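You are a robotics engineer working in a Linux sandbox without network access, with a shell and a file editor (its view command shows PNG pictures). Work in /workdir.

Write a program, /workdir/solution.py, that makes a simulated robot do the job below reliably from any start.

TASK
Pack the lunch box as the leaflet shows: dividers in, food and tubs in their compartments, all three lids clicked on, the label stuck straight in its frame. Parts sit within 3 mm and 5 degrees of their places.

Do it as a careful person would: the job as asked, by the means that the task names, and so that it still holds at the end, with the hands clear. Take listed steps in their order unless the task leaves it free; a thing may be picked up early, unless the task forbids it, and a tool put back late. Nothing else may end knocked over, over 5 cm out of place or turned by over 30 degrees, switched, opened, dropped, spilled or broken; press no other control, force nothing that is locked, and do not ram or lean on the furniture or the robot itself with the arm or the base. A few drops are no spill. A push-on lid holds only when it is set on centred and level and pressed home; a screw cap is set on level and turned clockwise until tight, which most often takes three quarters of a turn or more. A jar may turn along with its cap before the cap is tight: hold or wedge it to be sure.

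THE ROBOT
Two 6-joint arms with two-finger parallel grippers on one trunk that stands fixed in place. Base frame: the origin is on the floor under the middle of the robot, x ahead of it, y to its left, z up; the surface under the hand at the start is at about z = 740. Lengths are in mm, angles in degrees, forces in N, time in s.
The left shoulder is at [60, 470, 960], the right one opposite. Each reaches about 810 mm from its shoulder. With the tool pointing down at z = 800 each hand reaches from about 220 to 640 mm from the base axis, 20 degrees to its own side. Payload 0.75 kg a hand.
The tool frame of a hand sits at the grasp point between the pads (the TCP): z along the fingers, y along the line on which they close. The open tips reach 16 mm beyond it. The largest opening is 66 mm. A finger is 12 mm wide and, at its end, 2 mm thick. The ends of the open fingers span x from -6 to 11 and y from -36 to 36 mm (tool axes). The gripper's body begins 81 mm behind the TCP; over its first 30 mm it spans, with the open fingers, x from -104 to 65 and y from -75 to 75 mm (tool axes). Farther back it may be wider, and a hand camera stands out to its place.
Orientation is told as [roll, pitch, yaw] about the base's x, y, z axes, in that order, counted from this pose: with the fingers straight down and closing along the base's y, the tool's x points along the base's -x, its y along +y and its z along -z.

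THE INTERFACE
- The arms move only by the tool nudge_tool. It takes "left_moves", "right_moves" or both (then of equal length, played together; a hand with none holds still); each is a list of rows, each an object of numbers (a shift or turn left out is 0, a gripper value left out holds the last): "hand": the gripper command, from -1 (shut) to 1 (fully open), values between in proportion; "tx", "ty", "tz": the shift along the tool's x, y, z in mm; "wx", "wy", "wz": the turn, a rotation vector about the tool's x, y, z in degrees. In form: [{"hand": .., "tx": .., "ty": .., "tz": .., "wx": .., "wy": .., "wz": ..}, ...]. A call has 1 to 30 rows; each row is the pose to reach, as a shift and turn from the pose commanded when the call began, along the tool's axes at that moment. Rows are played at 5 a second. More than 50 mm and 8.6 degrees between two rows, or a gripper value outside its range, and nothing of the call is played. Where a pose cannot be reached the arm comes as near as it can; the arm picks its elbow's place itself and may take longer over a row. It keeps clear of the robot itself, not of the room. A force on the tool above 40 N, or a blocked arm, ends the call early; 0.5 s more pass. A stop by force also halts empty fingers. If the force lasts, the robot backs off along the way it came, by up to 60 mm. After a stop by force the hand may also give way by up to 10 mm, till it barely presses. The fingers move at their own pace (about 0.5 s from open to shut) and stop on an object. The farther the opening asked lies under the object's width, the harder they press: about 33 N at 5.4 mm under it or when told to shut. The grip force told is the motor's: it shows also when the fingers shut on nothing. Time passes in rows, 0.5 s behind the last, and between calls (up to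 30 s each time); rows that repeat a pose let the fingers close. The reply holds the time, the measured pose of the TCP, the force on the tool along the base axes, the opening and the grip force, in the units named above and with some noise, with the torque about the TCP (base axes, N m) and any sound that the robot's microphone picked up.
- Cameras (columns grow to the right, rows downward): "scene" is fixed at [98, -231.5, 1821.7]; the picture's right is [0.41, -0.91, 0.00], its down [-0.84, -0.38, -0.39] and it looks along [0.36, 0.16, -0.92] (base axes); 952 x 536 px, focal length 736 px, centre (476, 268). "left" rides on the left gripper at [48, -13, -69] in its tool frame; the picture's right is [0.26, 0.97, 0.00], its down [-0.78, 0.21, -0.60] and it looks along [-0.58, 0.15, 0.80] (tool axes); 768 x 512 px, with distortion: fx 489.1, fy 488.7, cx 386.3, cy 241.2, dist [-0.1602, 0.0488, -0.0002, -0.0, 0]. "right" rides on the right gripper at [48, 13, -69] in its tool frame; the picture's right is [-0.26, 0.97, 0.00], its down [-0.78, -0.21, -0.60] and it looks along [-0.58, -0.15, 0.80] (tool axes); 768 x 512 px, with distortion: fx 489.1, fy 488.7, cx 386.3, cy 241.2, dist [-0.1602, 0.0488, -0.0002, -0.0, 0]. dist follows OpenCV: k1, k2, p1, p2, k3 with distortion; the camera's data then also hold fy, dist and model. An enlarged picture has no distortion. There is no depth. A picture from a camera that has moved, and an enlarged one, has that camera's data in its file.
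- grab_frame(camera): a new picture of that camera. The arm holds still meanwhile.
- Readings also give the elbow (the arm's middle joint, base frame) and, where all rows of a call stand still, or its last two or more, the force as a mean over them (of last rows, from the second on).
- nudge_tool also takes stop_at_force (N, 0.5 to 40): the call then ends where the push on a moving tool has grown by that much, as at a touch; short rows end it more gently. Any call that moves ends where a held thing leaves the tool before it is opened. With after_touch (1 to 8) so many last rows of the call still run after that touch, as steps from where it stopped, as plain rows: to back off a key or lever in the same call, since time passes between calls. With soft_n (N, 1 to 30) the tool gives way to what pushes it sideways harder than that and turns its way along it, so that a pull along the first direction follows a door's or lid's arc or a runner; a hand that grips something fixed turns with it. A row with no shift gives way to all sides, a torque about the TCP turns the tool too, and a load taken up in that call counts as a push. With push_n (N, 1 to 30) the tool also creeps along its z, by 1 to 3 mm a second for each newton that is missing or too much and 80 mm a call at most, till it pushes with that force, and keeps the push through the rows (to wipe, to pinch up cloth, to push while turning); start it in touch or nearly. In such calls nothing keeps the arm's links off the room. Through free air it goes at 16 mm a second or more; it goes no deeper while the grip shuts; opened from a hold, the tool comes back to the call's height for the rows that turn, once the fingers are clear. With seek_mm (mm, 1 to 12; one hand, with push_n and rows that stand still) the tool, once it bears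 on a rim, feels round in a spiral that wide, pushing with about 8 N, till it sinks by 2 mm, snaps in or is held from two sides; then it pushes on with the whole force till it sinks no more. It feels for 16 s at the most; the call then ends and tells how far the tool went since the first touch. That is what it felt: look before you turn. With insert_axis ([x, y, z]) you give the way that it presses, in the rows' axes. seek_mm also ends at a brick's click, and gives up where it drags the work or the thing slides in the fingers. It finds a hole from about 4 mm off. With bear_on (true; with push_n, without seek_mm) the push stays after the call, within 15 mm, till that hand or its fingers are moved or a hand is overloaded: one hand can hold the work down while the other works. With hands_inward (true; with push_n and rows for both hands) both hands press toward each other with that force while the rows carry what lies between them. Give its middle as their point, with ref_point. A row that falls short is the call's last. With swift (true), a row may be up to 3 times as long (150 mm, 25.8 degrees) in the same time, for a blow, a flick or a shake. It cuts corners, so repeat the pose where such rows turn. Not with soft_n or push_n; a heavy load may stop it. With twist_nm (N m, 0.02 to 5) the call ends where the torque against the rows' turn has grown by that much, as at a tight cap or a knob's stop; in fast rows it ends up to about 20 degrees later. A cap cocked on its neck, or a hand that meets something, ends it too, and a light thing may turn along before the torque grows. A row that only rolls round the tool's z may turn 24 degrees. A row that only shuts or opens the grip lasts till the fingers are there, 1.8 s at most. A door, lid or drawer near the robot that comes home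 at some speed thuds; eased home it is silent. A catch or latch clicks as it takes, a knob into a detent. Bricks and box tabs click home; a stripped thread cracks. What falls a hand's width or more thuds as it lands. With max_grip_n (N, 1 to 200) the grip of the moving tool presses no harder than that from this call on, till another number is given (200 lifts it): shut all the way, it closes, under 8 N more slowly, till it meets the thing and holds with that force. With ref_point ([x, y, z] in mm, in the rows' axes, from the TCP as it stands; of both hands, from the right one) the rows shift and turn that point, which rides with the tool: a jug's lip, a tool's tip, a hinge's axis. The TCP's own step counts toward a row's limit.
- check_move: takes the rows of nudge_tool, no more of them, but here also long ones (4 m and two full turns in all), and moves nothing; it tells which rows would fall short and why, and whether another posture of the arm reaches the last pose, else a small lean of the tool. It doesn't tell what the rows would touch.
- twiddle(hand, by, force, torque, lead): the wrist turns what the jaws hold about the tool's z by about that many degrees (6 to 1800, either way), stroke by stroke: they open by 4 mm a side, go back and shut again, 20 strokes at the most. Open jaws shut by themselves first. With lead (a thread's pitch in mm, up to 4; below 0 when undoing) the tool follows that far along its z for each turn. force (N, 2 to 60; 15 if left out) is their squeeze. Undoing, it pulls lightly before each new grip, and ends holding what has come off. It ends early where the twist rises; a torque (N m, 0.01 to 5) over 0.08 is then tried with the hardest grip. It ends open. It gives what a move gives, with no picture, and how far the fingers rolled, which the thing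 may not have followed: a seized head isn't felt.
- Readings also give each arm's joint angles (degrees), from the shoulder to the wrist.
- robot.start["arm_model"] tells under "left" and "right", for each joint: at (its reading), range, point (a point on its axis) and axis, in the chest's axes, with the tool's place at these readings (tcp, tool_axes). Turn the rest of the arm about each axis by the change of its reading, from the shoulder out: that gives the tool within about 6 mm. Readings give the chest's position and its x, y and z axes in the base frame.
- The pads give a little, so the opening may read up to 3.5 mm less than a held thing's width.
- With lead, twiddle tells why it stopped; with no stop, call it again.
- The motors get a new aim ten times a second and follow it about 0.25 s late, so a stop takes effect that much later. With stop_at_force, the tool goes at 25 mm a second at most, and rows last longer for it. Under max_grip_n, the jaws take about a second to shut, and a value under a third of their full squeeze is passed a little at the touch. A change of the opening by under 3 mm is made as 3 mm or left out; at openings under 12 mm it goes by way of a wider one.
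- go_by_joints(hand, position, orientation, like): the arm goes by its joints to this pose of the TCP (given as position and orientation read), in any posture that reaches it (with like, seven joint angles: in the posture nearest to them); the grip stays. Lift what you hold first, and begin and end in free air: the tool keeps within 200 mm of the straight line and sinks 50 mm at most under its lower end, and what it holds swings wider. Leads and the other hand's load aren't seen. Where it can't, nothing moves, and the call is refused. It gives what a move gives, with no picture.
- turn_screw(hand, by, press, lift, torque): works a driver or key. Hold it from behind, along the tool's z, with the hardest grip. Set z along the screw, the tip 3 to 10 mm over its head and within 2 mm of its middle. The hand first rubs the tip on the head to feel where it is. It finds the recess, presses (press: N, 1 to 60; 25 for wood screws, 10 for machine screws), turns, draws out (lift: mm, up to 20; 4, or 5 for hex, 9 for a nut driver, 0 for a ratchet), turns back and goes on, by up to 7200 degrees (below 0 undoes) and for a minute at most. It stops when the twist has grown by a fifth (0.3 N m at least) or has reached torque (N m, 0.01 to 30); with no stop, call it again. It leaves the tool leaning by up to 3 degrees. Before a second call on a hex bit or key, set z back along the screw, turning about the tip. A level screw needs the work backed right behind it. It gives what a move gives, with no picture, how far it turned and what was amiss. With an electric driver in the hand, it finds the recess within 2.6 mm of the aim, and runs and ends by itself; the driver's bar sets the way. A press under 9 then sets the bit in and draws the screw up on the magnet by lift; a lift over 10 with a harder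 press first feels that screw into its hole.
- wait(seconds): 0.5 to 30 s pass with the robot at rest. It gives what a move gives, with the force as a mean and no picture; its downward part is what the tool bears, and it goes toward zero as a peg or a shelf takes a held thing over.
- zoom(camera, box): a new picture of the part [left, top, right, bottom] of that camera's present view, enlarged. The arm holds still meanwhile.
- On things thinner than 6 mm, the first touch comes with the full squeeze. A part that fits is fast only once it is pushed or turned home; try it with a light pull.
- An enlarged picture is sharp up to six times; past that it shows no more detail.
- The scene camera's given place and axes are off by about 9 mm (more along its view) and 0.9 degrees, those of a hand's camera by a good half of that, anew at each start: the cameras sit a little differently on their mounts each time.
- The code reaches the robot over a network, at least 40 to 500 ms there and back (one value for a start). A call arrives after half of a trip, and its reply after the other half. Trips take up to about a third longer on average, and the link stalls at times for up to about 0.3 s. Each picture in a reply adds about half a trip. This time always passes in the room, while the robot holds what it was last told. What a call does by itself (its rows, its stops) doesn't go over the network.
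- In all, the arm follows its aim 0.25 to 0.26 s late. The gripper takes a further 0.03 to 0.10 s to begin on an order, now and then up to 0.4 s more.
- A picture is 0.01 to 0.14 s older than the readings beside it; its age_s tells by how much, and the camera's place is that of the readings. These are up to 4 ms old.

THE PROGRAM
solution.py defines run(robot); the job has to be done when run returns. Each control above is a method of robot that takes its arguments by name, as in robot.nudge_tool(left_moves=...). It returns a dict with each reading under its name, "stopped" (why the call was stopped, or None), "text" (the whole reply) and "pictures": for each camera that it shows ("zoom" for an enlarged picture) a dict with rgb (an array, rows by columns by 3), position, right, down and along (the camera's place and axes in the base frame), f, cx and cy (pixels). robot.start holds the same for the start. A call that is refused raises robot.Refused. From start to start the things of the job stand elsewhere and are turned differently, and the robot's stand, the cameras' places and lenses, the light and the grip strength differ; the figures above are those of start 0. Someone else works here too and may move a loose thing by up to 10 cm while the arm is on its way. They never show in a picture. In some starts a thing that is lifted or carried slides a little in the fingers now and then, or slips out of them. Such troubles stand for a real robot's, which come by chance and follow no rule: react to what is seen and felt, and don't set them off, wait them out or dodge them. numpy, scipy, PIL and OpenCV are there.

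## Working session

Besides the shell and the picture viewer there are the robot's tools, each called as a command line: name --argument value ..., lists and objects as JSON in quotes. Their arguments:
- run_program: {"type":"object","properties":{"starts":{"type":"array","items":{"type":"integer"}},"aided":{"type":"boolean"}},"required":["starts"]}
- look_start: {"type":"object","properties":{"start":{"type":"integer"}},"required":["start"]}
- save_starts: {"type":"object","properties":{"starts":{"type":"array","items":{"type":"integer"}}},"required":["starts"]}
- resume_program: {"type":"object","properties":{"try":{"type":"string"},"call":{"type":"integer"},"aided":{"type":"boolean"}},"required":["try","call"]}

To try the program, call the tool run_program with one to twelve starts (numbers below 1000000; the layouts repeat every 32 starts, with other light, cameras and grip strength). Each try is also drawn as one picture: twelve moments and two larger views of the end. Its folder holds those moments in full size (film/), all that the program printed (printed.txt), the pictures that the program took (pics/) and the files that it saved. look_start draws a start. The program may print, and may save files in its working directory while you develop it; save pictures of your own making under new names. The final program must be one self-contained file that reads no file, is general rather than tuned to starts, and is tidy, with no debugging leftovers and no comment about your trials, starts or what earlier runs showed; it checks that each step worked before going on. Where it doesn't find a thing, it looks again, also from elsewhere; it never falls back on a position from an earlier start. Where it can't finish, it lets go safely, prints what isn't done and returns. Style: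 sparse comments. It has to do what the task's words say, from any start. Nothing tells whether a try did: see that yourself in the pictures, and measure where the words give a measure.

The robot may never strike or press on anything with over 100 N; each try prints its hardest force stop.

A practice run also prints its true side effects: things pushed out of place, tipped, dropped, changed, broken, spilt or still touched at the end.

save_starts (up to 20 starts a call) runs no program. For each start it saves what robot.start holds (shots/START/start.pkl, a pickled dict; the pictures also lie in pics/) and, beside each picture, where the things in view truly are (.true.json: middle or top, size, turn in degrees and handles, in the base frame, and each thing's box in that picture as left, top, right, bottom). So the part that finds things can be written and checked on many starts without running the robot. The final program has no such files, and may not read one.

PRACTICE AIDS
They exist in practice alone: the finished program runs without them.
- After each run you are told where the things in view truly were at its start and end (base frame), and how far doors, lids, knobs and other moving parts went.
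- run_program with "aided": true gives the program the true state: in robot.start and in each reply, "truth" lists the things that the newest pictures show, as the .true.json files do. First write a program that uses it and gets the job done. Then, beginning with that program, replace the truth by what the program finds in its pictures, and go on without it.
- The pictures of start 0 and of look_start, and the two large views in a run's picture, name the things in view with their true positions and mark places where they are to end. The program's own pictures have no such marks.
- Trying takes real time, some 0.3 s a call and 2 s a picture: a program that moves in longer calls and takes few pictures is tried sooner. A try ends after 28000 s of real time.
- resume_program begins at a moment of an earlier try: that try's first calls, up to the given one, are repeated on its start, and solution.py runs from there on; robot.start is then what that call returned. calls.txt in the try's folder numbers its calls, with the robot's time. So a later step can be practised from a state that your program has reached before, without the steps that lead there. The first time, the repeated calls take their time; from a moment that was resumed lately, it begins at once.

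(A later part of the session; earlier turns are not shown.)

```bash
cd /workdir && cp -r src src_090 && wc -l src/* && cat src/40_things.py
```

```text
   295 src/10_core.py
   275 src/20_arm.py
   254 src/30_calib.py
   363 src/40_things.py
   203 src/50_plan.py
   435 src/60_cell.py
   521 src/70_job.py
   366 src/80_lids.py
  2712 total


# ---------------------------------------------------------------- things

FLOOR = 4.0
TRAY = np.array([144.0, 84.5, 12.0])
HANDLES = (-78, 78)
LYING = np.array([6.0, 6.0, 0.01, 0.01, 0.01, 8.0])


def block(xs, ys, zs):
    return np.array(list(itertools.product(xs, ys, zs)), float)


def turned(*rings):
    return np.vstack([circle(radius, z, 48)[0] for radius, z in rings])


def lump(a, b, height, power, upright):
    """A superellipsoid."""
    ring = circle(1, 0, 48)[0]
    ring = ring / (np.abs(ring) ** power).sum(1, keepdims=True) ** (1 / power) * [a, b, 0]
    return np.vstack([ring * (1 - abs(t) ** upright) ** (1 / upright) + UP * (1 + t) * height / 2
                      for t in np.sin(np.linspace(-1.45, 1.45, 13))])


def silhouette(hull, eye, step):
    """The outline of a convex body, seen from a place."""
    middle = hull.mean(0)
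    rays = unit(hull - eye)
    sight = unit(rays.mean(0))
    side = unit(np.cross(sight, [0.3, 0.9, 0.1]))
    depth = norm(middle - eye) / np.maximum(rays @ sight, 0.1)
    flat = rays @ np.array([side, np.cross(sight, side)]).T * depth[:, None]
    order = cv2.convexHull(np.float32(flat), returnPoints=False).ravel()
    order = np.r_[order, order[0]]
    way = np.r_[0, np.cumsum(np.linalg.norm(np.diff(flat[order], axis=0), axis=1))]
    marks = np.arange(step / 2, way[-1], step)
    points = np.column_stack([np.interp(marks, way, hull[order, k]) for k in range(3)])
    along = unit(np.diff(hull[order], axis=0))[np.searchsorted(way, marks) - 1]
    outward = unit(np.cross(along, points - eye))
    outward *= np.sign(((points - middle) * outward).sum(1))[:, None]
    return np.stack([points, outward, np.cross(unit(points - eye), outward)])


class Kind:
    """A convex shape that stands on its origin and is gripped across its y.

    colour: red against the table's brightness, green over red and blue over red, then how far each of these and its
    mottling may stray. channels: the mix of colours in which it is brighter than its ground, by at least contrast.
    marks: edges to use in place of its silhouette. rough: how far its true outline strays, in mm. sharp: the share of
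    its outline that has to lie on edges. hold: the height of the grip. width: the opening that the fingers read on it.
    """

    def __init__(self, name, hull, colour=None, channels=(0, 0, -1), contrast=0.2, marks=None, rough=1.0,
                 sharp=None, round=False, squeeze=200.0, hold=14.0, width=2.0):
        self.name, self.hull, self.colour, self.channels, self.contrast = name, hull, colour, channels, contrast
        self.marks, self.rough, self.round, self.squeeze, self.hold = marks, rough, round, squeeze, hold
        self.half, self.height = np.ptp(hull[:, :2], axis=0) / 2, hull[:, 2].max()
        self.corner = 0.0 if len(hull) == 8 else self.half[1] * (1.0 if round else 0.6)
        self.level = self.height / 2 if marks is None else marks[0, 0, 2]
        self.boxed, self.width, self.sharp = self, width, sharp or 0.3 + 0.3 / rough ** 2

    def outline(self, pose, eye):
        """In the thing's own axes."""
        if self.marks is not None:
            return self.marks
        return silhouette(self.hull, pose.inv()(eye), 1.0 + self.half[0] / 60)

    def image(self, rgb, brightness):
        return rgb @ np.float32(self.channels) / np.float32(brightness * self.contrast)

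    def traced(self, view, pose):
        """The pose nearby at which the outline lies on the picture's edges, or None."""
        pose, fitting, visible = fit_pose(self, pose, [view], reach=2.5)
        dbg("      traced", self.name, pose.p, "%.1f fit %.2f vis %.2f like %.2f" % (pose.yaw, fitting, visible, self.likeness(view, pose)), truth_of("", pose.p))
        needed = 0.8 if self is BIG_LID and pose.p[2] < TABLE + 10 else self.sharp
        return pose if fitting > needed and visible > 0.2 else None

    def likeness(self, view, pose):
        """How well the colour at a pose suits this kind, from 0 to 1."""
        ring = circle(1, 0, 16)[0] * np.r_[self.half, 0]
        points = pose(np.vstack([ring * part for part in (0.5, 0.6, 0.7)]) + UP * 0.85 * self.height)
        uv = view.project(points[view.shows(points)])
        if self.colour is None or len(uv) < 8:
            return float(self.colour is None)
        colours = np.array([view.sample(view.rgb[..., k], uv) for k in range(3)]) + 3
        r, g, b = np.median(colours, 1)
        mottle = np.divide(*np.percentile(colours.sum(0), (85, 15)))
        miss = np.log(np.array([r / view.brightness, g / r, b / r, mottle]) / (*self.colour[0], 1)) / self.colour[1]
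        return float(np.exp(-0.5 * miss @ miss))


class Divider(Kind):
    """Known by its bright top face and its ends."""

    def __init__(self, name, length):
        a = length / 2
        super().__init__(name, block((-a, a), (-1.5, 1.5), (0, 40)), ((0.75, 0.36, 0.23), (0.6, 0.35, 0.6, 9)),
                         (1, -1, 0), 0.1, rectangle(a, 1.5, 40, 0.7, 2.5), hold=23)

    def outline(self, pose, eye):
        sides = silhouette(self.hull, pose.inv()(eye), 1.5)
        return joined([self.marks, sides[:, (np.abs(sides[0, :, 0]) > self.half[0] - 0.01) & (sides[0, :, 2] > 5)]])

    def slid(self, view, pose, reach):
        """Its long edges fit anywhere along it. Returns the shift at which its ends fit too, how well, and the gain."""
        fits = [fit_pose(self, pose * Pose([x, 0, 0]), [view], [2, 1.5, 0.01, 0.01, 0.01, 0.7], 2.5)
                for x in sorted(range(-reach, reach + 1, 4), key=abs)]
        best, fitting, _ = max(fits, key=lambda fit: fit[1] - 0.002 * norm(fit[0].p - pose.p))
        return Pose([pose.inv()(best.p)[0], 0, 0]), fitting, fitting - fits[0][1]

    def traced(self, view, pose):
        pose = super().traced(view, pose)
        shift, fitting, _ = self.slid(view, pose, 32) if pose else (None, 0, 0)
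        return super().traced(view, pose * shift) if fitting > 0.8 else None


class Crumbed(Kind):
    """Known by how vivid it is, which its shadow doesn't change."""

    def image(self, rgb, brightness):
        return vividness(rgb, 2, brightness) / 0.25

    def foot(self, view, pose):
        """Where a round one's foot points if it has tumbled, else None. The foot alone is free of crumbs."""
        middle, scale = pose(UP * self.height / 2), view.pixels_per_mm(pose.p)
        vivid = np.uint8(self.image(view.rgb, view.brightness) > 1.6)
        body = np.float32(cv2.erode(vivid * ~view.hidden, np.ones((5, 5))))

        def blurred(image, mm):
            total, weight = (cv2.GaussianBlur(part, (0, 0), mm * scale) for part in (image * body, body))
            return total / (weight + 1e-3)

        level = np.log(view.rgb[..., :2].sum(2) + 20)
        grain = blurred(np.abs(blurred(level, 0.25) - blurred(level, 0.6)), 1.2)
        ways = unit(np.array([heading(137.5 * k) * np.sqrt(1 - z * z) + UP * z
                              for k, z in enumerate(np.linspace(-1, 1, 1500))]))
        facing = ways @ unit(view.pose.p - middle)
        uv = view.project(middle + self.half[0] * ways)
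        shown = (facing > 0.1) & (view.sample(body, uv, 0) > 0.99)
        if shown.sum() < 150:
            return None
        grain = view.sample(grain, uv[shown])
        smooth = np.clip(2 - 5 * grain / np.percentile(grain, 90), -1, 1) * facing[shown] ** 0.5
        scores = (ways @ ways[shown].T > 0.55) @ smooth / shown.sum()
        dbg("      foot", ways[scores.argmax()], "%.3f" % scores.max(), shown.sum())
        return ways[scores.argmax()] if scores.max() > 0.008 else None


class Glazed(Kind):
    """Known from above by its upper half, since the lower one mirrors the ground."""

    def outline(self, pose, eye):
        eye = pose.inv()(eye)
        return silhouette(self.hull[self.hull[:, 2] > 0.51 * self.height * (unit(eye)[2] > 0.82)], eye, 1.5)


class ClearLid(Kind):
    """Its edges are bright or dark by what they mirror, so only their direction counts."""

    def outline(self, pose, eye):
        return joined([self.marks, silhouette(self.hull * 0.965, pose.inv()(eye), 1.5)])

    def traced(self, view, pose):
        down, across = np.gradient(cv2.GaussianBlur(self.image(view.rgb, view.brightness), (0, 0), 1.5))
        lines = np.dstack([down ** 2 - across ** 2, -2 * down * across]) / (down ** 2 + across ** 2 + 0.015)[..., None]
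        lines = cv2.GaussianBlur(lines, (0, 0), 1.2) * ~view.hidden[..., None]
        points, _, along = placed(pose, self.outline(pose, view.pose.p))
        u, v = unit(view.project(points + along) - view.project(points)).T
        steps = np.arange(-12, 12.1, 0.75)
        shifts = block(steps, steps, range(-3, 4))
        met = cv2.remap(lines, np.float32(view.project(points + shifts[:, None])), None, cv2.INTER_LINEAR)
        scores = (met * np.column_stack([u * u - v * v, 2 * u * v])).sum(2).mean(1)
        shift = shifts[scores.argmax()]
        dbg("      traced", shift, "%.2f of %.2f" % (scores.max(), view.shows(points + shift).mean()))
        needed = 0.48 * max(0.4, view.shows(points + shift).mean())
        return pose.shifted(shift * [1, 1, 0]) if scores.max() > needed else None


class Lidded(Kind):
    """A clear lid over the box, known by being cooler in colour than all round it."""

    def __init__(self, name, hull, hold):
        super().__init__(name, hull, rough=1.3, round=True, squeeze=12.0, hold=hold, width=55.2)
        self.level = self.height - 5.5

    def outline(self, pose, eye):
        return silhouette(self.hull[self.hull[:, 2] >= self.height - 11] * [0.96, 0.96, 1], pose.inv()(eye), 1.5)

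    def image(self, rgb, brightness):
        return -vividness(rgb, 2, brightness) / 0.05


class OpenBox(Kind):
    def outline(self, pose, eye):
        return rim_lines(pose.inv()(eye))


class Band(Kind):
    """The label's red band, without its lettering."""

    def image(self, rgb, brightness):
        return cv2.morphologyEx(vividness(rgb, 1, brightness), cv2.MORPH_CLOSE, np.ones((9, 9))).clip(0.15) / 0.25


def vividness(rgb, channel, brightness):
    return (rgb[..., 0] - rgb[..., channel]) / (rgb[..., 0] + rgb[..., channel] + np.float32(0.1 * brightness))


LONG = Divider("long divider", 239)
SHORT = Divider("short divider", 170)
CROQUETTE = Crumbed("croquette", lump(34, 26.2, 28.5, 2.5, 2.8) + [0.6, -1.1, 0],
                    ((1.25, 0.56, 0.2), (0.4, 0.25, 0.6, 2)), rough=3, squeeze=4.0, width=43.2)
RIB = Glazed("rib", lump(31.1, 19.4, 29, 4.7, 3.9) + [0.2, 0.2, 0], ((0.52, 0.5, 0.46), (0.5, 0.4, 0.5, 3)),
             rough=2, squeeze=4.0, width=36.0)
BITE = Crumbed("chicken bite", lump(17.9, 17.9, 27, 2, 2.7), ((0.9, 0.48, 0.22), (0.4, 0.25, 0.6, 2)),
               rough=3, round=True, squeeze=4.0, width=31.8)
ROLL = Kind("rice roll", turned((18.5, 0), (18.5, 22)), ((1.5, 1, 1), (0.3, 0.1, 0.12, 1.5)), (0, 0, 1),
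            marks=circle(17.7, 22, 80), round=True, squeeze=4.0, hold=15, width=32.5)
RADISH = Kind("radish tub", turned((22, 0), (25, 30)), ((1.48, 1.01, 0.84), (0.3, 0.1, 0.22, 0.5)), (0, 1, -1), 0.08,
              circle(24.8, 30, 100), sharp=0.5, round=True, squeeze=8.0, hold=22, width=47.5)
SAUCE = Kind("sauce tub", RADISH.hull, ((0.64, 0.36, 0.28), (0.5, 0.35, 0.5, 1)), (1, -0.5, -0.5), 0.1,
             RADISH.marks, round=True, squeeze=8.0, hold=22, width=47.5)
TUB_LID = ClearLid("tub lid", turned((29, 0), (29, 11)), ((1.03, 1, 1), (0.25, 0.06, 0.08, 0.2)),
                   (0.33, 0.34, 0.33), 0.03, circle(25.7, 10.5, 100),
                   rough=1.3, round=True, squeeze=12.0, hold=7, width=55.2)
TUB_LID.boxed = Lidded("tub lid", TUB_LID.hull, TUB_LID.hold)
CAPPED_TUB = Lidded("closed tub", turned((22, 0), (29, 24), (29, 35)), 31)
BIG_LID = Kind("big lid", block((-127, 127), (-92.5, 92.5), (0, 12)), None, (0, 0.3, 0.7), 0.12,
               frame_marks(32.3, 42.3, 12), hold=22.5, width=13.1)
LABEL = Kind("label", block((-25, 25), (-35, 35), (0, 0.2)), ((1.65, 1, 1), (0.35, 0.12, 0.15, 9)), (1, 0, 0),
             marks=rectangle(25, 35, 0, 1.5, 1.5), sharp=0.8)
BAND = Band("band", block((-25, 25), (-8.55, 8.55), (0, 0.2)), marks=rectangle(25, 8.55, 0, 1, 1))
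CLOSED_BOX = Kind("box", block((-127, 127), (-92.5, 92.5), (0, 53.5)), None, BIG_LID.channels, BIG_LID.contrast,
                  frame_marks(32.3, 42.3, 53.5))
LUNCH_BOX = OpenBox("box", block((-123, 123), (-88.5, 88.5), (0, 50)), None, (0.33, 0.34, 0.33), 0.12, RIM_LINE)


class Thing:
    """Its place is in the box's axes; so is its seat, once it lies in the box."""

    def __init__(self, kind, x=0.0, y=0.0, z=FLOOR, yaw=0.0):
        self.kind, self.place = kind, standing(x, y, z, yaw)
        self.box = self.seat = self.last = self.foot = None
        self.tries = self.placings = self.dips = self.falls = self.limit = 0
        self.balks = []

    @property
    def pose(self):
        return self.box.pose * self.seat if self.box else self.seat

    @property
    def slotted(self):
        return bool(self.box) and isinstance(self.kind, Divider)

    @property
    def look(self):
        return self.kind.boxed if self.box else self.kind

    def put(self, pose, box=None):
        self.box, self.seat = box, box.pose.inv() * pose if box else pose

    def lose(self, where=None):
        self.last = self.pose if where is None else Pose(where, (self.pose or self.last).R)
        self.put(None)

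    def dislike(self, arm, q):
        """What speaks against a posture in which it has already failed to go into the box."""
        return sum(15 for other, joints in self.balks if other is arm and np.abs(q - joints).max() < 25)

    def shown(self, view):
        """The share of its outline that a view shows."""
        return view.shows(self.pose(self.look.outline(self.pose, view.pose.p)[0])).mean()

    def miss(self):
        """How far it lies from its place, in mm and in degrees."""
        if not self.box:
            return np.inf, np.inf
        shift, turn = norm((self.seat.p - self.place.p)[:2]), abs(wrap(self.seat.yaw - self.place.yaw, 180))
        if self.foot is not None:
            return shift, 90
        return (0, 0) if self.slotted and shift < 2.8 and turn < 1 else (shift, turn * (not self.kind.round))


def search(view, kind, centre, half, floor, yaw=0.0, turn=90.0, expected=False):
    """Likely poses of a thing that stands within a rectangle of the table, each with a score of at most 1.

    Where the thing is expected, its colour counts for less and nearness to the middle for a little.
    """
    step, found, eye = 1.5, [], view.pose.p
    half = np.broadcast_to(half, 2)
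    counts = np.ceil(half / 90).astype(int)
    tile = half / counts
    reach = int(norm(kind.half) / step) + 16
    yaws = [0] if kind.round else yaw + np.linspace(-turn, turn, 2 * int(turn * kind.half.max() / kind.rough / 130) + 3)
    image = kind.image(view.rgb, view.brightness)
    # Squaring a direction makes it the same as its opposite.
    power = 2 if isinstance(kind, ClearLid) else 1
    for index in itertools.product(*map(range, counts)):
        middle = np.r_[centre[:2] - half + (2 * np.array(index) + 1) * tile, floor + kind.level]
        top, seen, grid = view.flat(image, middle[:2], tile + reach * step, middle[2], step)
        seen = np.float32(cv2.erode(seen.view(np.uint8), np.ones((3, 3))))
        if not seen.any():
            continue
        blur = max(0.8, 0.6 * kind.rough)
        slope = np.dstack(np.gradient(cv2.GaussianBlur(top, (0, 0), blur))) @ np.complex64([1, 1j])
        slope = (slope / (np.abs(slope) + 0.2 / blur)) ** power * seen
        best, best_yaw = np.zeros(top.shape), np.zeros(top.shape)
        for angle in yaws:
            pose = standing(*middle[:2], floor, angle)
            outline = placed(pose, kind.outline(pose, eye))
            # At this coarse step a thin bright line looks wider than it is.
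            outline[0] += 0.6 * outline[1]
            points, beside, ahead = (eye + (p - eye) * (middle[2] - eye[2]) / (p[:, 2:] - eye[2])
                                     for p in (outline[0], outline[0] + outline[1], outline[0] + outline[2]))
            outward = np.cross(unit(ahead - points), UP)
            inward = (outward @ [1, 1j, 0] * np.sign(((points - beside) * outward).sum(1))) ** power
            ends = np.abs(outline[1] @ pose.R[:, 0]) > 0.5
            weight = (1 + ends * len(ends) / max(1, ends.sum()) * isinstance(kind, Divider))
            kernel = np.zeros((3, 2 * reach + 1, 2 * reach + 1), np.float32)
            cells = tuple(np.clip(np.round((points - middle)[:, :2] / step).astype(int) + reach, 0, 2 * reach).T)
            for layer, values in zip(kernel, (inward.real, inward.imag, 1)):
                np.add.at(layer, cells, values * weight / weight.sum())
            score = cv2.filter2D(slope.real.copy(), -1, kernel[0]) + cv2.filter2D(slope.imag.copy(), -1, kernel[1])
            score /= np.sqrt(np.maximum(cv2.filter2D(seen, -1, kernel[2]), 0.2))
            best_yaw[score > best] = angle
            best = np.maximum(best, score)
        best -= 0.05 * expected * (((grid - middle)[..., :2] / tile) ** 2).sum(-1)
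        peaks = (best == cv2.dilate(best, np.ones((7, 7)))) & (best > 0.15)
        for i, j in np.argwhere(peaks[reach:-reach, reach:-reach]) + reach:
            pose = standing(*grid[i, j, :2], floor, best_yaw[i, j])
            found.append((best[i, j] * max(0.35 * expected, kind.likeness(view, pose)) ** 0.5, pose))
    return sorted(found, key=lambda entry: -entry[0])


def fit_pose(kind, pose, views, sigma=LYING, reach=5.0, pivot=None):
    """Lays a thing's outline on the pictures; sigma is in the axes of the pivot, or else the thing's own.

    Returns the pose, the share of the outline in sight that lies on an edge, and the share in sight.
    """
    pivot = pivot or pose
    rest = pivot.inv() * pose

    def moved(x):
        return pivot * Pose(x[:3], rot(x[3:6])) * rest

    def grown(outline, x):
        return placed(moved(x), np.stack([outline[0] + x[6] * outline[1], outline[1], outline[2]]))

    scale = max(view.pixels_per_mm(pose.p) for view in views)
    images = [cv2.GaussianBlur(kind.image(view.rgb, view.brightness), (0, 0), max(0.5, 0.2 * kind.rough * scale))
              for view in views]
    sigma = np.r_[sigma[:3], np.multiply(sigma[3:], 0.001 if kind.round else 1), 0.1 * kind.rough]
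    x, least = np.zeros(7), 0.3 / max(1.0, 0.25 * kind.rough * scale)
    for mm in (reach, max(reach / 2, kind.rough), kind.rough, kind.rough):
        outlines = [kind.outline(moved(x), view.pose.p) for view in views]
        parts = [(view, image, least, lambda y, outline=outline: grown(outline, y))
                 for view, image, outline in zip(views, images, outlines)]
        x, _, hits, in_sight = fit_edges(parts, sigma, [max(2.0, round(mm * scale))], x,
                                         max(0.6, 0.6 * (kind.rough - 1) * scale))
    dbg('      fit', kind.name, x, hits, in_sight) if globals().get('VERBOSE') else 0
    return moved(x), hits / max(in_sight, 10), in_sight / sum(outline.shape[1] for outline in outlines)
```

```bash
cd /workdir && cat src/70_job.py
```

```text
# ---------------------------------------------------------------- pick and place

SKIRT = 8.5
SLIDING = np.array([3.0, 0.7, 2.0, 0.5, 3.0, 2.0])


def holds(arm, kind):
    return arm.gap == 0 and arm.width > max(0.5, kind.width - 8)


class Packer(Cell):
    def lookout(self, arm, tool, thing, gap):
        """A pose close above a grasp from which the hand's camera sees the thing."""
        points, solids = hand_points(gap), self.solids()
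        for height in range(80 if thing.kind is BIG_LID else int(thing.kind.height - thing.kind.hold) + 22, 130, 6):
            for pose in (tool * Pose([14, 0, height / tool.R[2, 2]]), tool * Pose([0, 0, height / tool.R[2, 2]])):
                if clearance([pose], points, solids)[0] > 11 and arm.joints(pose, None, 2, 2) is not None:
                    return pose
        return tool.up(CARRY - TABLE)

    def spot(self, arm, thing):
        """Corrects a loose thing's pose by the hand's camera; for a thing in the box, the arm's."""
        kind, before = thing.kind, thing.pose
        if thing.box and kind is not BIG_LID:
            self.trimmed_glance(arm)
            return
        view = self.glance(arm)
        if isinstance(kind, Divider):
            pose, fitting, visible = fit_pose(kind, thing.pose, [view], LYING * [0, 1, 1, 1, 1, 0.3] + 0.01, 6.0)
            seen = fitting > 0.6 and visible > 0.06
            thing.put(pose, thing.box)
        elif kind is TUB_LID:
            seen = kind.traced(view, before)
            thing.put(seen or before)
        else:
            seen = self.resight(view, thing, 9, 0)
        if not seen:
            thing.put(before)
            # A small thing that the scene camera has twice put in the same place is there.
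            if kind is BIG_LID or not (thing.last and norm(thing.last.p - before.p) < 3):
                thing.lose()
                raise Mishap("the %s isn't where it was" % kind.name)
        dbg("   spot", before.to(thing.pose)[[0, 1, 5]])

    def hide_others(self, view, thing):
        for solid in walls(self.box.pose, *BOX, 3):
            if (view.pose.p - solid.pose.p) @ unit((solid.pose.p - self.box.pose.p) * [1, 1, 0]) > 0:
                view.hide(solid.corners(), 2)
        for other in self.things:
            if other.box and other is not thing and other.seat.p[2] + other.kind.height > thing.seat.p[2] + 10:
                view.hide(other.pose(other.kind.hull), 1.2 * view.pixels_per_mm(other.pose.p))

    def take(self, thing, plan):
        """Returns the thing's pose in tool axes."""
        arm, kind = plan.arm, thing.kind
        wide = max(plan.gap, 36 * (kind in (LONG, SHORT)))
        self.travel(arm, self.lookout(arm, thing.pose * plan.taking, thing, wide), gap=wide)
        self.spot(arm, thing)
        if wide > plan.gap:
            arm.set_gap(plan.gap)
        tool = thing.pose * plan.taking
        height = max(kind.height - kind.hold + 12, min(arm.pose.p[2] - tool.p[2], 45))
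        above = tool * Pose([0, 0, height / tool.R[2, 2]])
        above = above if arm.joints(above, arm.q, 2, 2) is not None else tool.up(height)
        arm.go(above, speed=70)
        if plan.gap - grip_width(kind) < 12:
            arm.settle(above, 1.0, PAD, 2.5, 1.5)
        self.lower(arm, tool, 14 if thing.box else 45, 4.5 if kind in SMALL or thing.box else 7.5)
        # Rounded food that is gripped too high is squeezed out of the fingers.
        aim, tall = tool.up(-0.8 * (kind.rough > 1.5)), kind.height > 35
        arm.rest(aim, 1.0 if thing.box else 2.2 if tall else 1.5, PAD, 2.5 if tall else 1.5, 1.2, 3)
        width = arm.set_gap(0, kind.squeeze, slack=False)
        dbg("   grip", tool.to(arm.pose), "width %.1f force %.1f" % (width, arm.reply[arm.side + "_finger_force"]))
        if abs(width - kind.width) > 4.5 or width < 0.8 or arm.pose(PAD)[2] - aim(PAD)[2] > 4.5:
            arm.set_gap(plan.gap)
            raise Mishap("the fingers missed the %s" % kind.name)
        held, ideal = arm.pose.inv() * thing.pose, plan.hanging.inv()
        ideal.p[[0, 2]] += (held(plan.taking(PAD)) - ideal(plan.taking(PAD)))[[0, 2]]
        roll = np.degrees(np.arcsin(plan.taking.R[1, 2]))
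        if kind in (LONG, SHORT) and abs(roll) > 12:
            # Leaning fingers swing a divider's foot out and the rack with it, so that is drawn back.
            arm.go(arm.pose.shifted(thing.pose.R[:, 1] * (np.sign(roll) * 9 - roll)), speed=30, free=False)
        return ideal

    def lower(self, arm, goal, step, lag=4.5, speed=45):
        """Goes down in steps, so that whatever is in the way is only touched lightly."""
        way = arm.pose.p - goal.p
        way = way if norm(way[:2]) > 3.5 else UP * way[2]
        count = max(1, int(np.ceil((way[2] - 2) / step)))
        for left in range(count - 1, -1, -1):
            stage = goal.shifted(way * left / count)
            done = arm.go(stage, speed=speed)
            dbg("      lower", stage.to(arm.pose), arm.force)
            if not done or arm.pose.p[2] - stage.p[2] > lag:
                # This lag says nothing about where the command lies.
                arm.command = arm.sent if done else arm.command
                raise Mishap("the %s hand met something on its way down" % arm.side)

    def withdraw(self, arm):
        """Draws the open fingers back along their own length."""
        back = arm.pose * Pose([0, 0, -26])
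        if arm.pose.p[2] < CARRY + 10 and arm.pose.R[2, 2] > -0.995 and arm.joints(back, arm.q, 2, 2) is not None:
            arm.go(back, speed=50)

    def in_hand(self, arm, thing, held, views):
        if thing.kind in (LONG, SHORT):
            held = self.pivoted(arm, thing.kind, held, views[1])
            shift, fitting, gain = thing.kind.slid(views[0], arm.pose * held, 16)
            dbg("   slid %.1f fit %.2f gain %.2f" % (shift.p[0], fitting, gain))
            return held * shift if fitting > 0.9 and gain > 0.035 and norm(shift.p) > 3 else held
        sigma = SLIDING / thing.kind.rough ** np.array([0, 1, 0.5, 1, 1, 2])
        pose, fitting, visible = fit_pose(thing.kind.boxed, arm.pose * held, views, sigma, 7.0, arm.pose * Pose(PAD))
        dbg("   in hand", held.to(arm.pose.inv() * pose), "fit %.2f vis %.2f" % (fitting, visible), pose.p, "%.1f %.1f" % (pose.yaw, pose.tilt), truth_of("", pose.p))
        return arm.pose.inv() * pose if fitting > 0.35 and visible > 0.15 else held

    def pivoted(self, arm, kind, held, view):
        """Seen nearly edge-on, a divider shows no more than how far it has turned and sunk between the pads."""
        def slipped(angle, drop):
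            return Pose(PAD, ry(angle)) * Pose(-PAD) * held * Pose(-drop * UP)

        def slip(pose):
            seen = arm.pose.inv() * pose
            return np.array([held.to(seen)[4], seen.inv()(PAD)[2] - held.inv()(PAD)[2]])

        sigma = [1.5, 0.2, 8, 0.15, 8, 0.15]
        fits = [fit_pose(kind, arm.pose * slipped(angle, drop), [view], sigma, 3.0, arm.pose * Pose(PAD))
                for drop in (0, 9) for angle in (0, -7, 7, -14, 14, -20, 20)]
        pose, fitting, visible = max(fits, key=lambda fit: fit[1] * fit[2] - 0.0003 * np.abs(slip(fit[0])).sum())
        angle, drop = slip(pose)
        dbg("   pivoted %.1f drop %.1f fit %.2f vis %.2f" % (angle, drop, fitting, visible), truth_of("", pose.p))
        return slipped(angle * (abs(angle) > 2.5), drop * (drop > 4.5)) if fitting > 0.5 and visible > 0.04 else held

    def tool_for(self, kind, goal, held, plan):
        """The tool's pose that brings the held thing to its goal; round and soft things aren't set level anew."""
        tool = goal * held.inv()
        if kind.round or kind.rough > 1:
            R = (goal * plan.hanging).R
            R = R if kind.round else rz(goal.yaw - Pose(R=R @ held.R).yaw) @ R
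            middle = UP * kind.height / 2
            # Let go from leaning fingers, a thing slides a little down the lower one.
            tool = Pose(goal(middle) - R @ held(middle) - 2.4 * R[2, 1] * R[:, 1] * [1, 1, 0], R)
        return tool

    def carry(self, thing, plan, held, seat):
        """Brings a gripped thing above its seat in the box, or else its spot on the table. Returns goal and held."""
        arm, kind = plan.arm, thing.kind
        goal = self.box.pose * seat if seat else plan.end
        tool = self.tool_for(kind, goal, held, plan)
        change = arm.pose.to(tool)
        if seat and norm(change[:3]) < 15 and norm(change[3:]) < 14 and kind not in (LONG, SHORT, TUB_LID, BIG_LID):
            arm.go(arm.pose.up(3), tool.up(3), speed=20)
            return goal, held
        # Long things hang far down once they turn in the fingers.
        level, look = (CARRY + 30, CARRY + 22) if kind in (LONG, SHORT, BIG_LID) else (CARRY + 10, CARRY)
        while look > CARRY and arm.joints(tool.up(look - goal.p[2]), None, 6, 2) is None:
            look -= 2
        above = tool.up(look - goal.p[2] if seat else 25)
        self.travel(arm, above, thing, held, level=level)
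        if not holds(arm, kind):
            raise Mishap("the %s slipped out" % kind.name)
        if not seat:
            return goal, held
        views = [self.box_view()]
        # Under the big lid the rim shows too poorly for more than a check.
        if not self.resight_box(views[0], 12, 4, 0.55 if kind is BIG_LID else 0.78):
            self.track_box()
        if norm((self.box.pose * seat).p - goal.p) > 12:
            raise Mishap("the box has moved")
        if norm(arm.pose.p - above.p) > 40:
            self.travel(arm, above, thing, held, level=level)
            views = [self.box_view()]
        if kind is BIG_LID:
            views.append(self.glance(arm))
        elif kind in (LONG, SHORT):
            views.append(self.trimmed_glance(arm, (arm.pose * held)(kind.hull)))
        else:
            views = [self.trimmed_glance(arm, (arm.pose * held)(kind.hull))]
            for other in self.things:
                if other.box and kind.marks is None:
                    views[0].hide(other.pose(other.kind.hull))
        return self.box.pose * seat, self.in_hand(arm, thing, held, views)

    def set_down(self, thing, plan, goal, held, boxed):
        arm, kind = plan.arm, thing.kind
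        tool = self.tool_for(kind, goal, held, plan)
        middle = held(UP * kind.height / 2)
        if kind is BIG_LID and boxed:
            self.hook_on(arm, goal, held)
            arm.set_gap(24)
            return thing.put(goal, self.box)
        if kind in (LONG, SHORT):
            seat = self.box.pose.inv() * goal
            self.slot_in(arm, thing, seat, held)
            goal = self.box.pose * seat
            arm.relax()
        elif boxed and kind is TUB_LID:
            arm.go(tool.up(9), speed=50)
            arm.settle(tool.up(9), 0.5, middle, 1.2, 1.0)
        elif boxed and arm.pose.p[2] > tool.p[2] + 15:
            entry = tool.up(TABLE + BOX[2] + 3 - goal.p[2])
            arm.go(entry, speed=50)
            arm.settle(entry, 1.2, middle, 2.0, 1.2)
        if kind not in (LONG, SHORT):
            self.lower(arm, tool.up(1.5), 16 if boxed else 30)
            arm.rest(tool.up(1.5), 0.7 if boxed else 2.5, middle, 1.2, 1.2, 6)
        dbg("   release", tool.to(arm.pose), arm.force)
        if not holds(arm, kind):
            raise Mishap("the %s slipped out" % kind.name)
        gap = self.room_to_open(arm, thing, goal.p[2] if kind is not TUB_LID else TABLE)
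        if arm.set_gap(gap, slack=False) < gap - 1.5:
            # Fingers that are wedged between the walls would drag the box along.
            arm.set_gap(arm.width)
        self.withdraw(arm)
        thing.put(goal, self.box if boxed else None)

    def slot_in(self, arm, thing, seat, held):
        """Dips one end of a divider between its guides, sets it against that wall, and then lets the other end in."""
        half, home = thing.kind.half[0], FLOOR - BOX[2]

        def tool(end, shift, first, second):
            slope = np.degrees(np.arcsin((second - first) / (2 * half)))
            dipped = Pose([end * shift, 0, (first + second) / 2 - home], ry(end * slope))
            return self.box.pose * seat * dipped * held.inv()

        def spare(end):
            q = arm.joints(tool(end, 5, -10, 9), arm.q, 0.5, 0.0)
            return -np.inf if q is None else min(np.abs(q - arm.limits.T).min(), abs(q[4]))

        def centre(which, first, second):
            arm.settle(tool(end, 0.3, first, second), 1.4, held([which * half, 0, 0]), 2.5, 0.7, 1)
            dbg("      centre", end, tool(end, 0.3, first, second).to(arm.pose), arm.force)

        def push(shift, first, second):
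            """Returns whether the box gave way. It turns as it does, so the aim follows it."""
            nonlocal held
            tip, before = np.array([end * half, 0, 8]), self.box.pose * seat
            arm.go(tool(end, shift, first, second), speed=20, free=False)
            dbg("      slot", end, tool(end, shift, first, second).to(arm.pose), arm.force)
            seen = self.resight_box(self.box_view(), 12, 4)
            held = held * Pose([tip[0] - ((self.box.pose * seat).inv() * arm.pose * held)(tip)[0], 0, 0])
            dbg("      drag", seen, (before.inv() * self.box.pose * seat)(tip) - tip, "%.2f" % (before.inv() * self.box.pose * seat).yaw)
            return not seen or end * ((before.inv() * self.box.pose * seat)(tip) - tip)[0] > 0.9

        # Each try drags the box a little, so the ends take turns where the arm allows.
        end = max((1, -1), key=spare)
        end, thing.dips = -end if thing.dips % 2 and spare(-end) > 8 else end, thing.dips + 1
        arm.go(tool(end, -5, 7, 26), speed=50)
        arm.settle(tool(end, -5, 7, 26), 1.2, held([end * half, 0, 0]), 2.0, 0.5, 6)
        arm.go(tool(end, -5, -3, 16), speed=20, free=False)
        if not any(push(shift, -8, 10) for shift in (3.5, 3, 3, 3, 3)):
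            raise Mishap("the %s doesn't meet the wall" % thing.kind.name)
        centre(end, -8, 10)
        push(2, -12, -3.5)
        arm.go(tool(end, 0.8, -12, -3.5), tool(end, 0.5, -12, -8.5), speed=15, free=False)
        centre(-end, -12, -8.5)
        seated = tool(end, 0, home, home)
        try:
            self.lower(arm, tool(end, 0.3, -16, -16), 15, 5.5, 20)
            self.lower(arm, seated, 8, 6)
        except Mishap:
            held = self.pivoted(arm, thing.kind, held, self.glance(arm))
            # Stopped level and nearly down, it is home and only hangs lower in the fingers than it seems to.
            stopped = (self.box.pose * seat).inv() * arm.pose * held
            dbg("      stopped", stopped.p, stopped.tilt)
            if stopped.p[2] > 11 or stopped.tilt > 4.5:
                # Caught at one end, it turns and wedges, and would lift the box unless it is set level first.
                arm.go(tool(end, 0, -6, -6), speed=15, free=False)
                raise
        arm.go(seated.up(max(-5, arm.pose.p[2] - seated.p[2] - 6)), speed=20, free=False)

    def hook_on(self, arm, goal, held):
        """Hangs one corner of the big lid over the box, draws it against the walls and then lets the rest down."""
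        far = -np.sign(held.inv().p[0])
        side = -np.sign(goal.inv()(arm.shoulder)[1])
        outward = np.array([far, side, 0.0])
        corner = outward * BOX + UP * SKIRT

        def tool(shift, height, lean):
            lid = goal * Pose(corner + shift * outward + height * UP, rot(lean * np.array([-5 * side, 3.5 * far, 0])))
            return lid * Pose(-corner) * held.inv()

        arm.go(tool(3, SKIRT + 5, 1), speed=40)
        arm.settle(tool(3, SKIRT + 5, 1), 1.2, held(corner), 1.5, 0.6)
        for stage in (tool(3, 1.5, 1), tool(-2.5, 1.5, 1), tool(-2.5, 0.5, 0.4), tool(-2, -1.5, 0)):
            arm.go(stage, speed=14, free=False)
            dbg("      hook", stage.to(arm.pose), arm.force, truth_of("cream"))

    def room_to_open(self, arm, thing, floor):
        """The opening that leaves the fingers about as far from other things as from the one they let go."""
        solids = self.solids(thing) + [Solid(standing(0, 0, 0), 2000, 2000, floor - 1)]
        for play in (9, 7, 5.5, 4.5, 3.5):
            gap = min(OPENING, arm.width + 2 * play)
            if clearance([arm.pose], hand_points(round(gap)), solids)[0] > play / 2 - 1:
                break
        return gap

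    def free_room(self):
        """Points of the table and the tray, and how far each is from anything that isn't a known loose thing."""
        centre, half = (440, 50), (250, 370)
        view = self.scene(centre, half)
        top, seen, grid = view.flat(view.rgb, centre, half, TABLE, 2.0)
        level = top.mean(2) + 1
        plain = seen & (np.ptp(top, axis=2) < 0.14 * level) & (np.abs(np.log(level / cv2.medianBlur(level, 5))) < 0.05)
        plain &= np.abs(np.log(level / view.brightness)) < 0.35
        for thing in self.things:
            if thing.pose and thing.kind in SMALL:
                plain |= solid_of(thing.kind, thing.pose).distance(grid + 15 * UP) < 22
        plain[:3] = plain[-3:] = plain[:, :3] = plain[:, -3:] = False
        room = 2.0 * cv2.distanceTransform(cv2.medianBlur(plain.view(np.uint8), 3), cv2.DIST_L2, 5)
        return grid, np.minimum(room, solid_of(LUNCH_BOX, self.box.pose).distance(grid + 15 * UP))

    def relay(self, thing, goal, solids, ground, aside):
        """The cost of going by way of a free spot, and the plan to that spot."""
        kind, (grid, room), best = thing.kind, ground, (np.inf, None)
        for solid in solids:
            room = np.minimum(room, solid.distance(grid + 8 * UP))
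        reach = np.array([np.linalg.norm((grid - arm.shoulder)[..., :2], axis=-1) for arm in self.arms])
        distances = [norm((thing.pose.p - arm.shoulder)[:2]) for arm in self.arms]
        # The best spots are in easy reach of both hands; a far thing may first have to be drawn nearer to one.
        wishes = [(np.abs(reach.max(0) - 560), False)] * 6
        if min(distances) > 640 or aside:
            wishes += [(np.abs(reach[np.argmin(distances)] - 580), True)] * 4
        barred = (room < kind.half[1] + 7) | (np.linalg.norm(grid - thing.pose.p, axis=-1) < 100 * aside)
        cramped = 3 * np.maximum(kind.half[0] + 30 - room, 0) + 1e4 * barred
        for unease, roundabout in wishes:
            index = np.unravel_index((unease + cramped).argmin(), room.shape)
            if cramped[index] >= 1e4 or best[0] < 8:
                break
            for yaw in (0,) if kind.round else range(0, 180, 30):
                spot = standing(*grid[index][:2], self.floor_at(grid[index]), yaw)
                if Solid(spot, *kind.half, 10, kind.corner).distance(grid[room < 1] + 5 * UP).min(initial=9) < 6:
                    continue
                second = best_plan(self.arms, kind, spot, goal, solids, self.leaflet, dislike=thing.dislike)
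                rest = second.cost if second else 14 if roundabout and (aside or unease[index] < 40) else np.inf
                first = rest < best[0] and best_plan(self.arms, kind, thing.pose, spot, solids, self.leaflet)
                if first and first.cost + rest < best[0]:
                    best = (first.cost + rest, first)
            cramped[np.linalg.norm(grid - grid[index], axis=-1) < 30] = 2e4
        return best

    def choose(self, thing, aside, ground, without=None):
        """The plan for a thing's next move, what it costs with what must follow, and whether it ends in the box."""
        kind, goal, solids = thing.kind, self.box.pose * thing.place, self.solids(thing, without)
        frame = self.box.pose.up(55)(BIG_LID.marks[0, ::12])
        margins = (4, 2.5, 1) if thing.box and kind is not BIG_LID else (7, 4.5)
        dislike = (lambda arm, q: 10 * self.covering(arm, q, frame)) if kind is BIG_LID else thing.dislike
        plan = not aside and best_plan(self.arms, kind, thing.pose, goal, solids, self.leaflet, margins, dislike)
        cost = plan.cost if plan else np.inf
        if kind in SMALL and (not plan or cost > 12 and not thing.box):
            detour, first = self.relay(thing, goal, solids, ground(), aside)
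            if detour + 6 < cost:
                return first, detour, False
        return plan, cost, True

    def in_the_way(self, thing, ground, most):
        """A neighbour, or something between the hands, without which a thing could be moved for less than most."""
        def distance(other):
            return min(norm(other.pose.p - thing.pose.p),
                       50 + norm(other.pose.p[:2] - [440, 0]) + 100 * bool(other.box))

        others = [other for other in self.things if other is not thing and other.pose and other.kind in SMALL]
        options = [(self.choose(thing, False, ground, other)[1], k, other)
                   for k, other in enumerate(sorted(others, key=distance)[:4])]
        return next((other for cost, _, other in sorted(options)
                     if cost < most and self.choose(other, True, ground)[0]), None)

    def loosen(self, thing):
        """Takes a thing to lie a little off the walls that it leans on; the fingers push it there as they go down."""
        poses = [thing.pose.shifted(2.5 * heading(angle)) for angle in range(0, 360, 30)]
        solids = self.solids(*self.of_kind(*SMALL))
        thing.put(poses[elbow_room(thing.kind, poses, solids).argmax()], self.box)

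    def move(self, thing, aside=False):
        """One pick and place toward the thing's place, or to a spot aside. Returns whether it went to its place."""
        kind, ground = thing.kind, functools.lru_cache(self.free_room)
        if self.tumbled(thing):
            solids = self.solids(thing)
            plan = not thing.box and rolling_plan(self.arms, kind, thing.pose, thing.foot, solids, self.leaflet)
            dbg("ROLL", plan and (plan.cost, plan.arm.side, 180 - plan.taking.tilt, 180 - plan.hanging.tilt))
            if plan:
                return self.follow(thing, plan, False)
            aside = True
        plan, cost, boxed = self.choose(thing, aside, ground)
        for _ in range(2):
            if cost > 20 and thing.box and thing.falls and kind in FOOD:
                self.loosen(thing)
                plan, cost, boxed = self.choose(thing, aside, ground)
        hindered = cost > 30 and not aside or not plan and thing.foot is not None
        neighbour = hindered and self.in_the_way(thing, ground, cost - 14)
        if neighbour:
            self.fetch(neighbour, aside=True)
            return False
        if not plan:
            raise Stuck("the %s can't be brought to its place" % kind.name)
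        dbg(thing.kind.name, plan.arm.side, "boxed" if boxed else "relay", "cost %.1f lean %.0f" % (plan.cost, 180 - plan.taking.tilt), plan.end.p, plan.arm.joints(thing.pose * plan.taking), plan.arm.joints(plan.end * plan.hanging))
        return self.follow(thing, plan, boxed)

    def follow(self, thing, plan, boxed):
        boxed = self.deliver(thing, plan, self.take(thing, plan), boxed)
        self.park(plan.arm)
        return boxed

    def tumbled(self, thing):
        """Whether a bite that has fallen lies the wrong way up."""
        if thing.falls and thing.kind is BITE:
            view = self.scene(thing.pose.p, 30)
            self.hide_others(view, thing)
            thing.foot = BITE.foot(view, thing.pose)
            dbg("LOOK", thing.pose.p, truth_of("bite", thing.pose.p), thing.foot)
        return thing.foot is not None

    def deliver(self, thing, plan, held, boxed):
        """Carries a gripped thing to the end of its plan; if it won't go there, back to where it came from."""
        arm, kind, seat = plan.arm, thing.kind, self.box.pose.inv() * plan.end if boxed else None
        origin, back = (thing.pose, thing.box and thing.seat), False
        thing.lose()
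        for attempt in range(6):
            try:
                goal, held = self.carry(thing, plan, held, seat)
                self.set_down(thing, plan, goal, held, bool(seat))
                return boxed and not back
            except Mishap as mishap:
                if not holds(arm, kind):
                    thing.falls += 1
                    thing.lose((arm.pose * held).p)
                    if seat and norm((self.box.pose * seat).p - thing.last.p) < 25 and kind not in (LONG, SHORT):
                        thing.put(self.box.pose * seat, self.box)
                    raise Mishap("the %s slipped out" % kind.name) from mishap
                mishap.report()
                if (attempt > 2 or isinstance(mishap, OutOfReach)) and kind not in (LONG, SHORT):
                    thing.balks += [(arm, arm.q)] * (boxed and not back)
                    (plan.end, seat), back = origin, True
        raise Failed("the %s doesn't go into its place" % kind.name)

    def fetch(self, thing, aside=False):
        """Goes on until a thing has been set down at its place, or aside."""
        spotted = False
        while True:
            checkpoint(self)
            thing.tries += 1
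            if thing.tries > 22:
                raise Failed("the %s isn't in its place" % thing.kind.name)
            try:
                if not thing.pose:
                    self.update(thing)
                if not thing.box and not spotted:
                    self.update(thing)
                spotted = False
                if self.move(thing, aside) or aside and not thing.box:
                    return
            except Mishap as mishap:
                mishap.report()
                spotted = isinstance(mishap, OutOfReach)
                self.regroup(thing)
                if not aside and thing.miss()[0] < 2.3 and thing.miss()[1] < 4:
                    return

    def regroup(self, thing):
        """Takes the hands away after a mishap with a thing and looks at how all stands."""
        for arm in self.arms:
            if arm.gap:
                self.withdraw(arm)
            self.park(arm)
        perched = thing.box and thing.kind in FOOD and thing.seat.p[2] > FLOOR + 1
        if perched or thing.pose and not thing.box and thing.tries % 3 == 0:
            thing.lose()
        if not thing.pose and thing.falls:
            self.track_box()
            self.update(thing)
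        self.inspect()

    def inspect(self):
        """Measures where the things in the box lie."""
        view = self.inside_view()
        blocked = view.hidden.copy()
        for thing in self.things:
            view.hidden = blocked.copy()
            if thing.slotted:
                self.resight_divider(view, thing)
            elif thing.box:
                self.hide_others(view, thing)
                seen = self.resight(view, thing, 8, 2 if thing.kind.half[0] > 50 else 12)
                dbg("   lies", thing.kind.name, seen, thing.place.to(thing.seat)[[0, 1]], "%.1f" % wrap(thing.seat.yaw - thing.place.yaw, 180), true_seat(thing))
                if not seen and thing.shown(view) > 0.4:
                    thing.lose()
                else:
                    self.tumbled(thing)

    def resight_divider(self, view, thing):
        """The one that went in last may stand with an end beside its guides."""
        newest = thing is [other for other in self.things if other.box][-1]
        for first, second in itertools.product((0, 7.5, -7.5) if newest else (0,), repeat=2):
            guess = standing(0, (first + second) / 2, 0, np.degrees((second - first) / (2 * thing.kind.half[0])))
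            pose, fitting, _ = fit_pose(thing.kind, self.box.pose * thing.place * guess, [view],
                                        [0.01, 0.6, 0.02, 0.02, 0.02, 0.3 if first or second else 0.09], 1.5)
            dbg("   lies", thing.kind.name, "%.2f" % fitting, first, second, (self.box.pose * thing.place).to(pose)[[0, 1]], true_seat(thing))
            if fitting > 0.7:
                return thing.put(pose, self.box)

    def pack(self, things):
        """Moves the things in their order until all lie in their places."""
        while True:
            amiss = [thing for thing in things if max(thing.miss()[0], 0.62 * thing.miss()[1]) > thing.limit]
            for thing in things:
                thing.limit = thing.limit if thing in amiss else max(thing.limit, 2.3)
            if not amiss:
                return
            thing, middle_bite = amiss[0], self.of_kind(BITE)[-1]
            thing.placings += bool(thing.box)
            thing.limit = 1.7 + 0.25 * thing.placings
            try:
                if thing.kind is BITE and thing is not middle_bite and middle_bite.box:
                    self.fetch(middle_bite, aside=True)
                self.fetch(thing)
            except Stuck:
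                if thing.miss()[0] > 10 or thing.miss()[1] > 16:
                    raise
                thing.limit = 10
            self.inspect()
```

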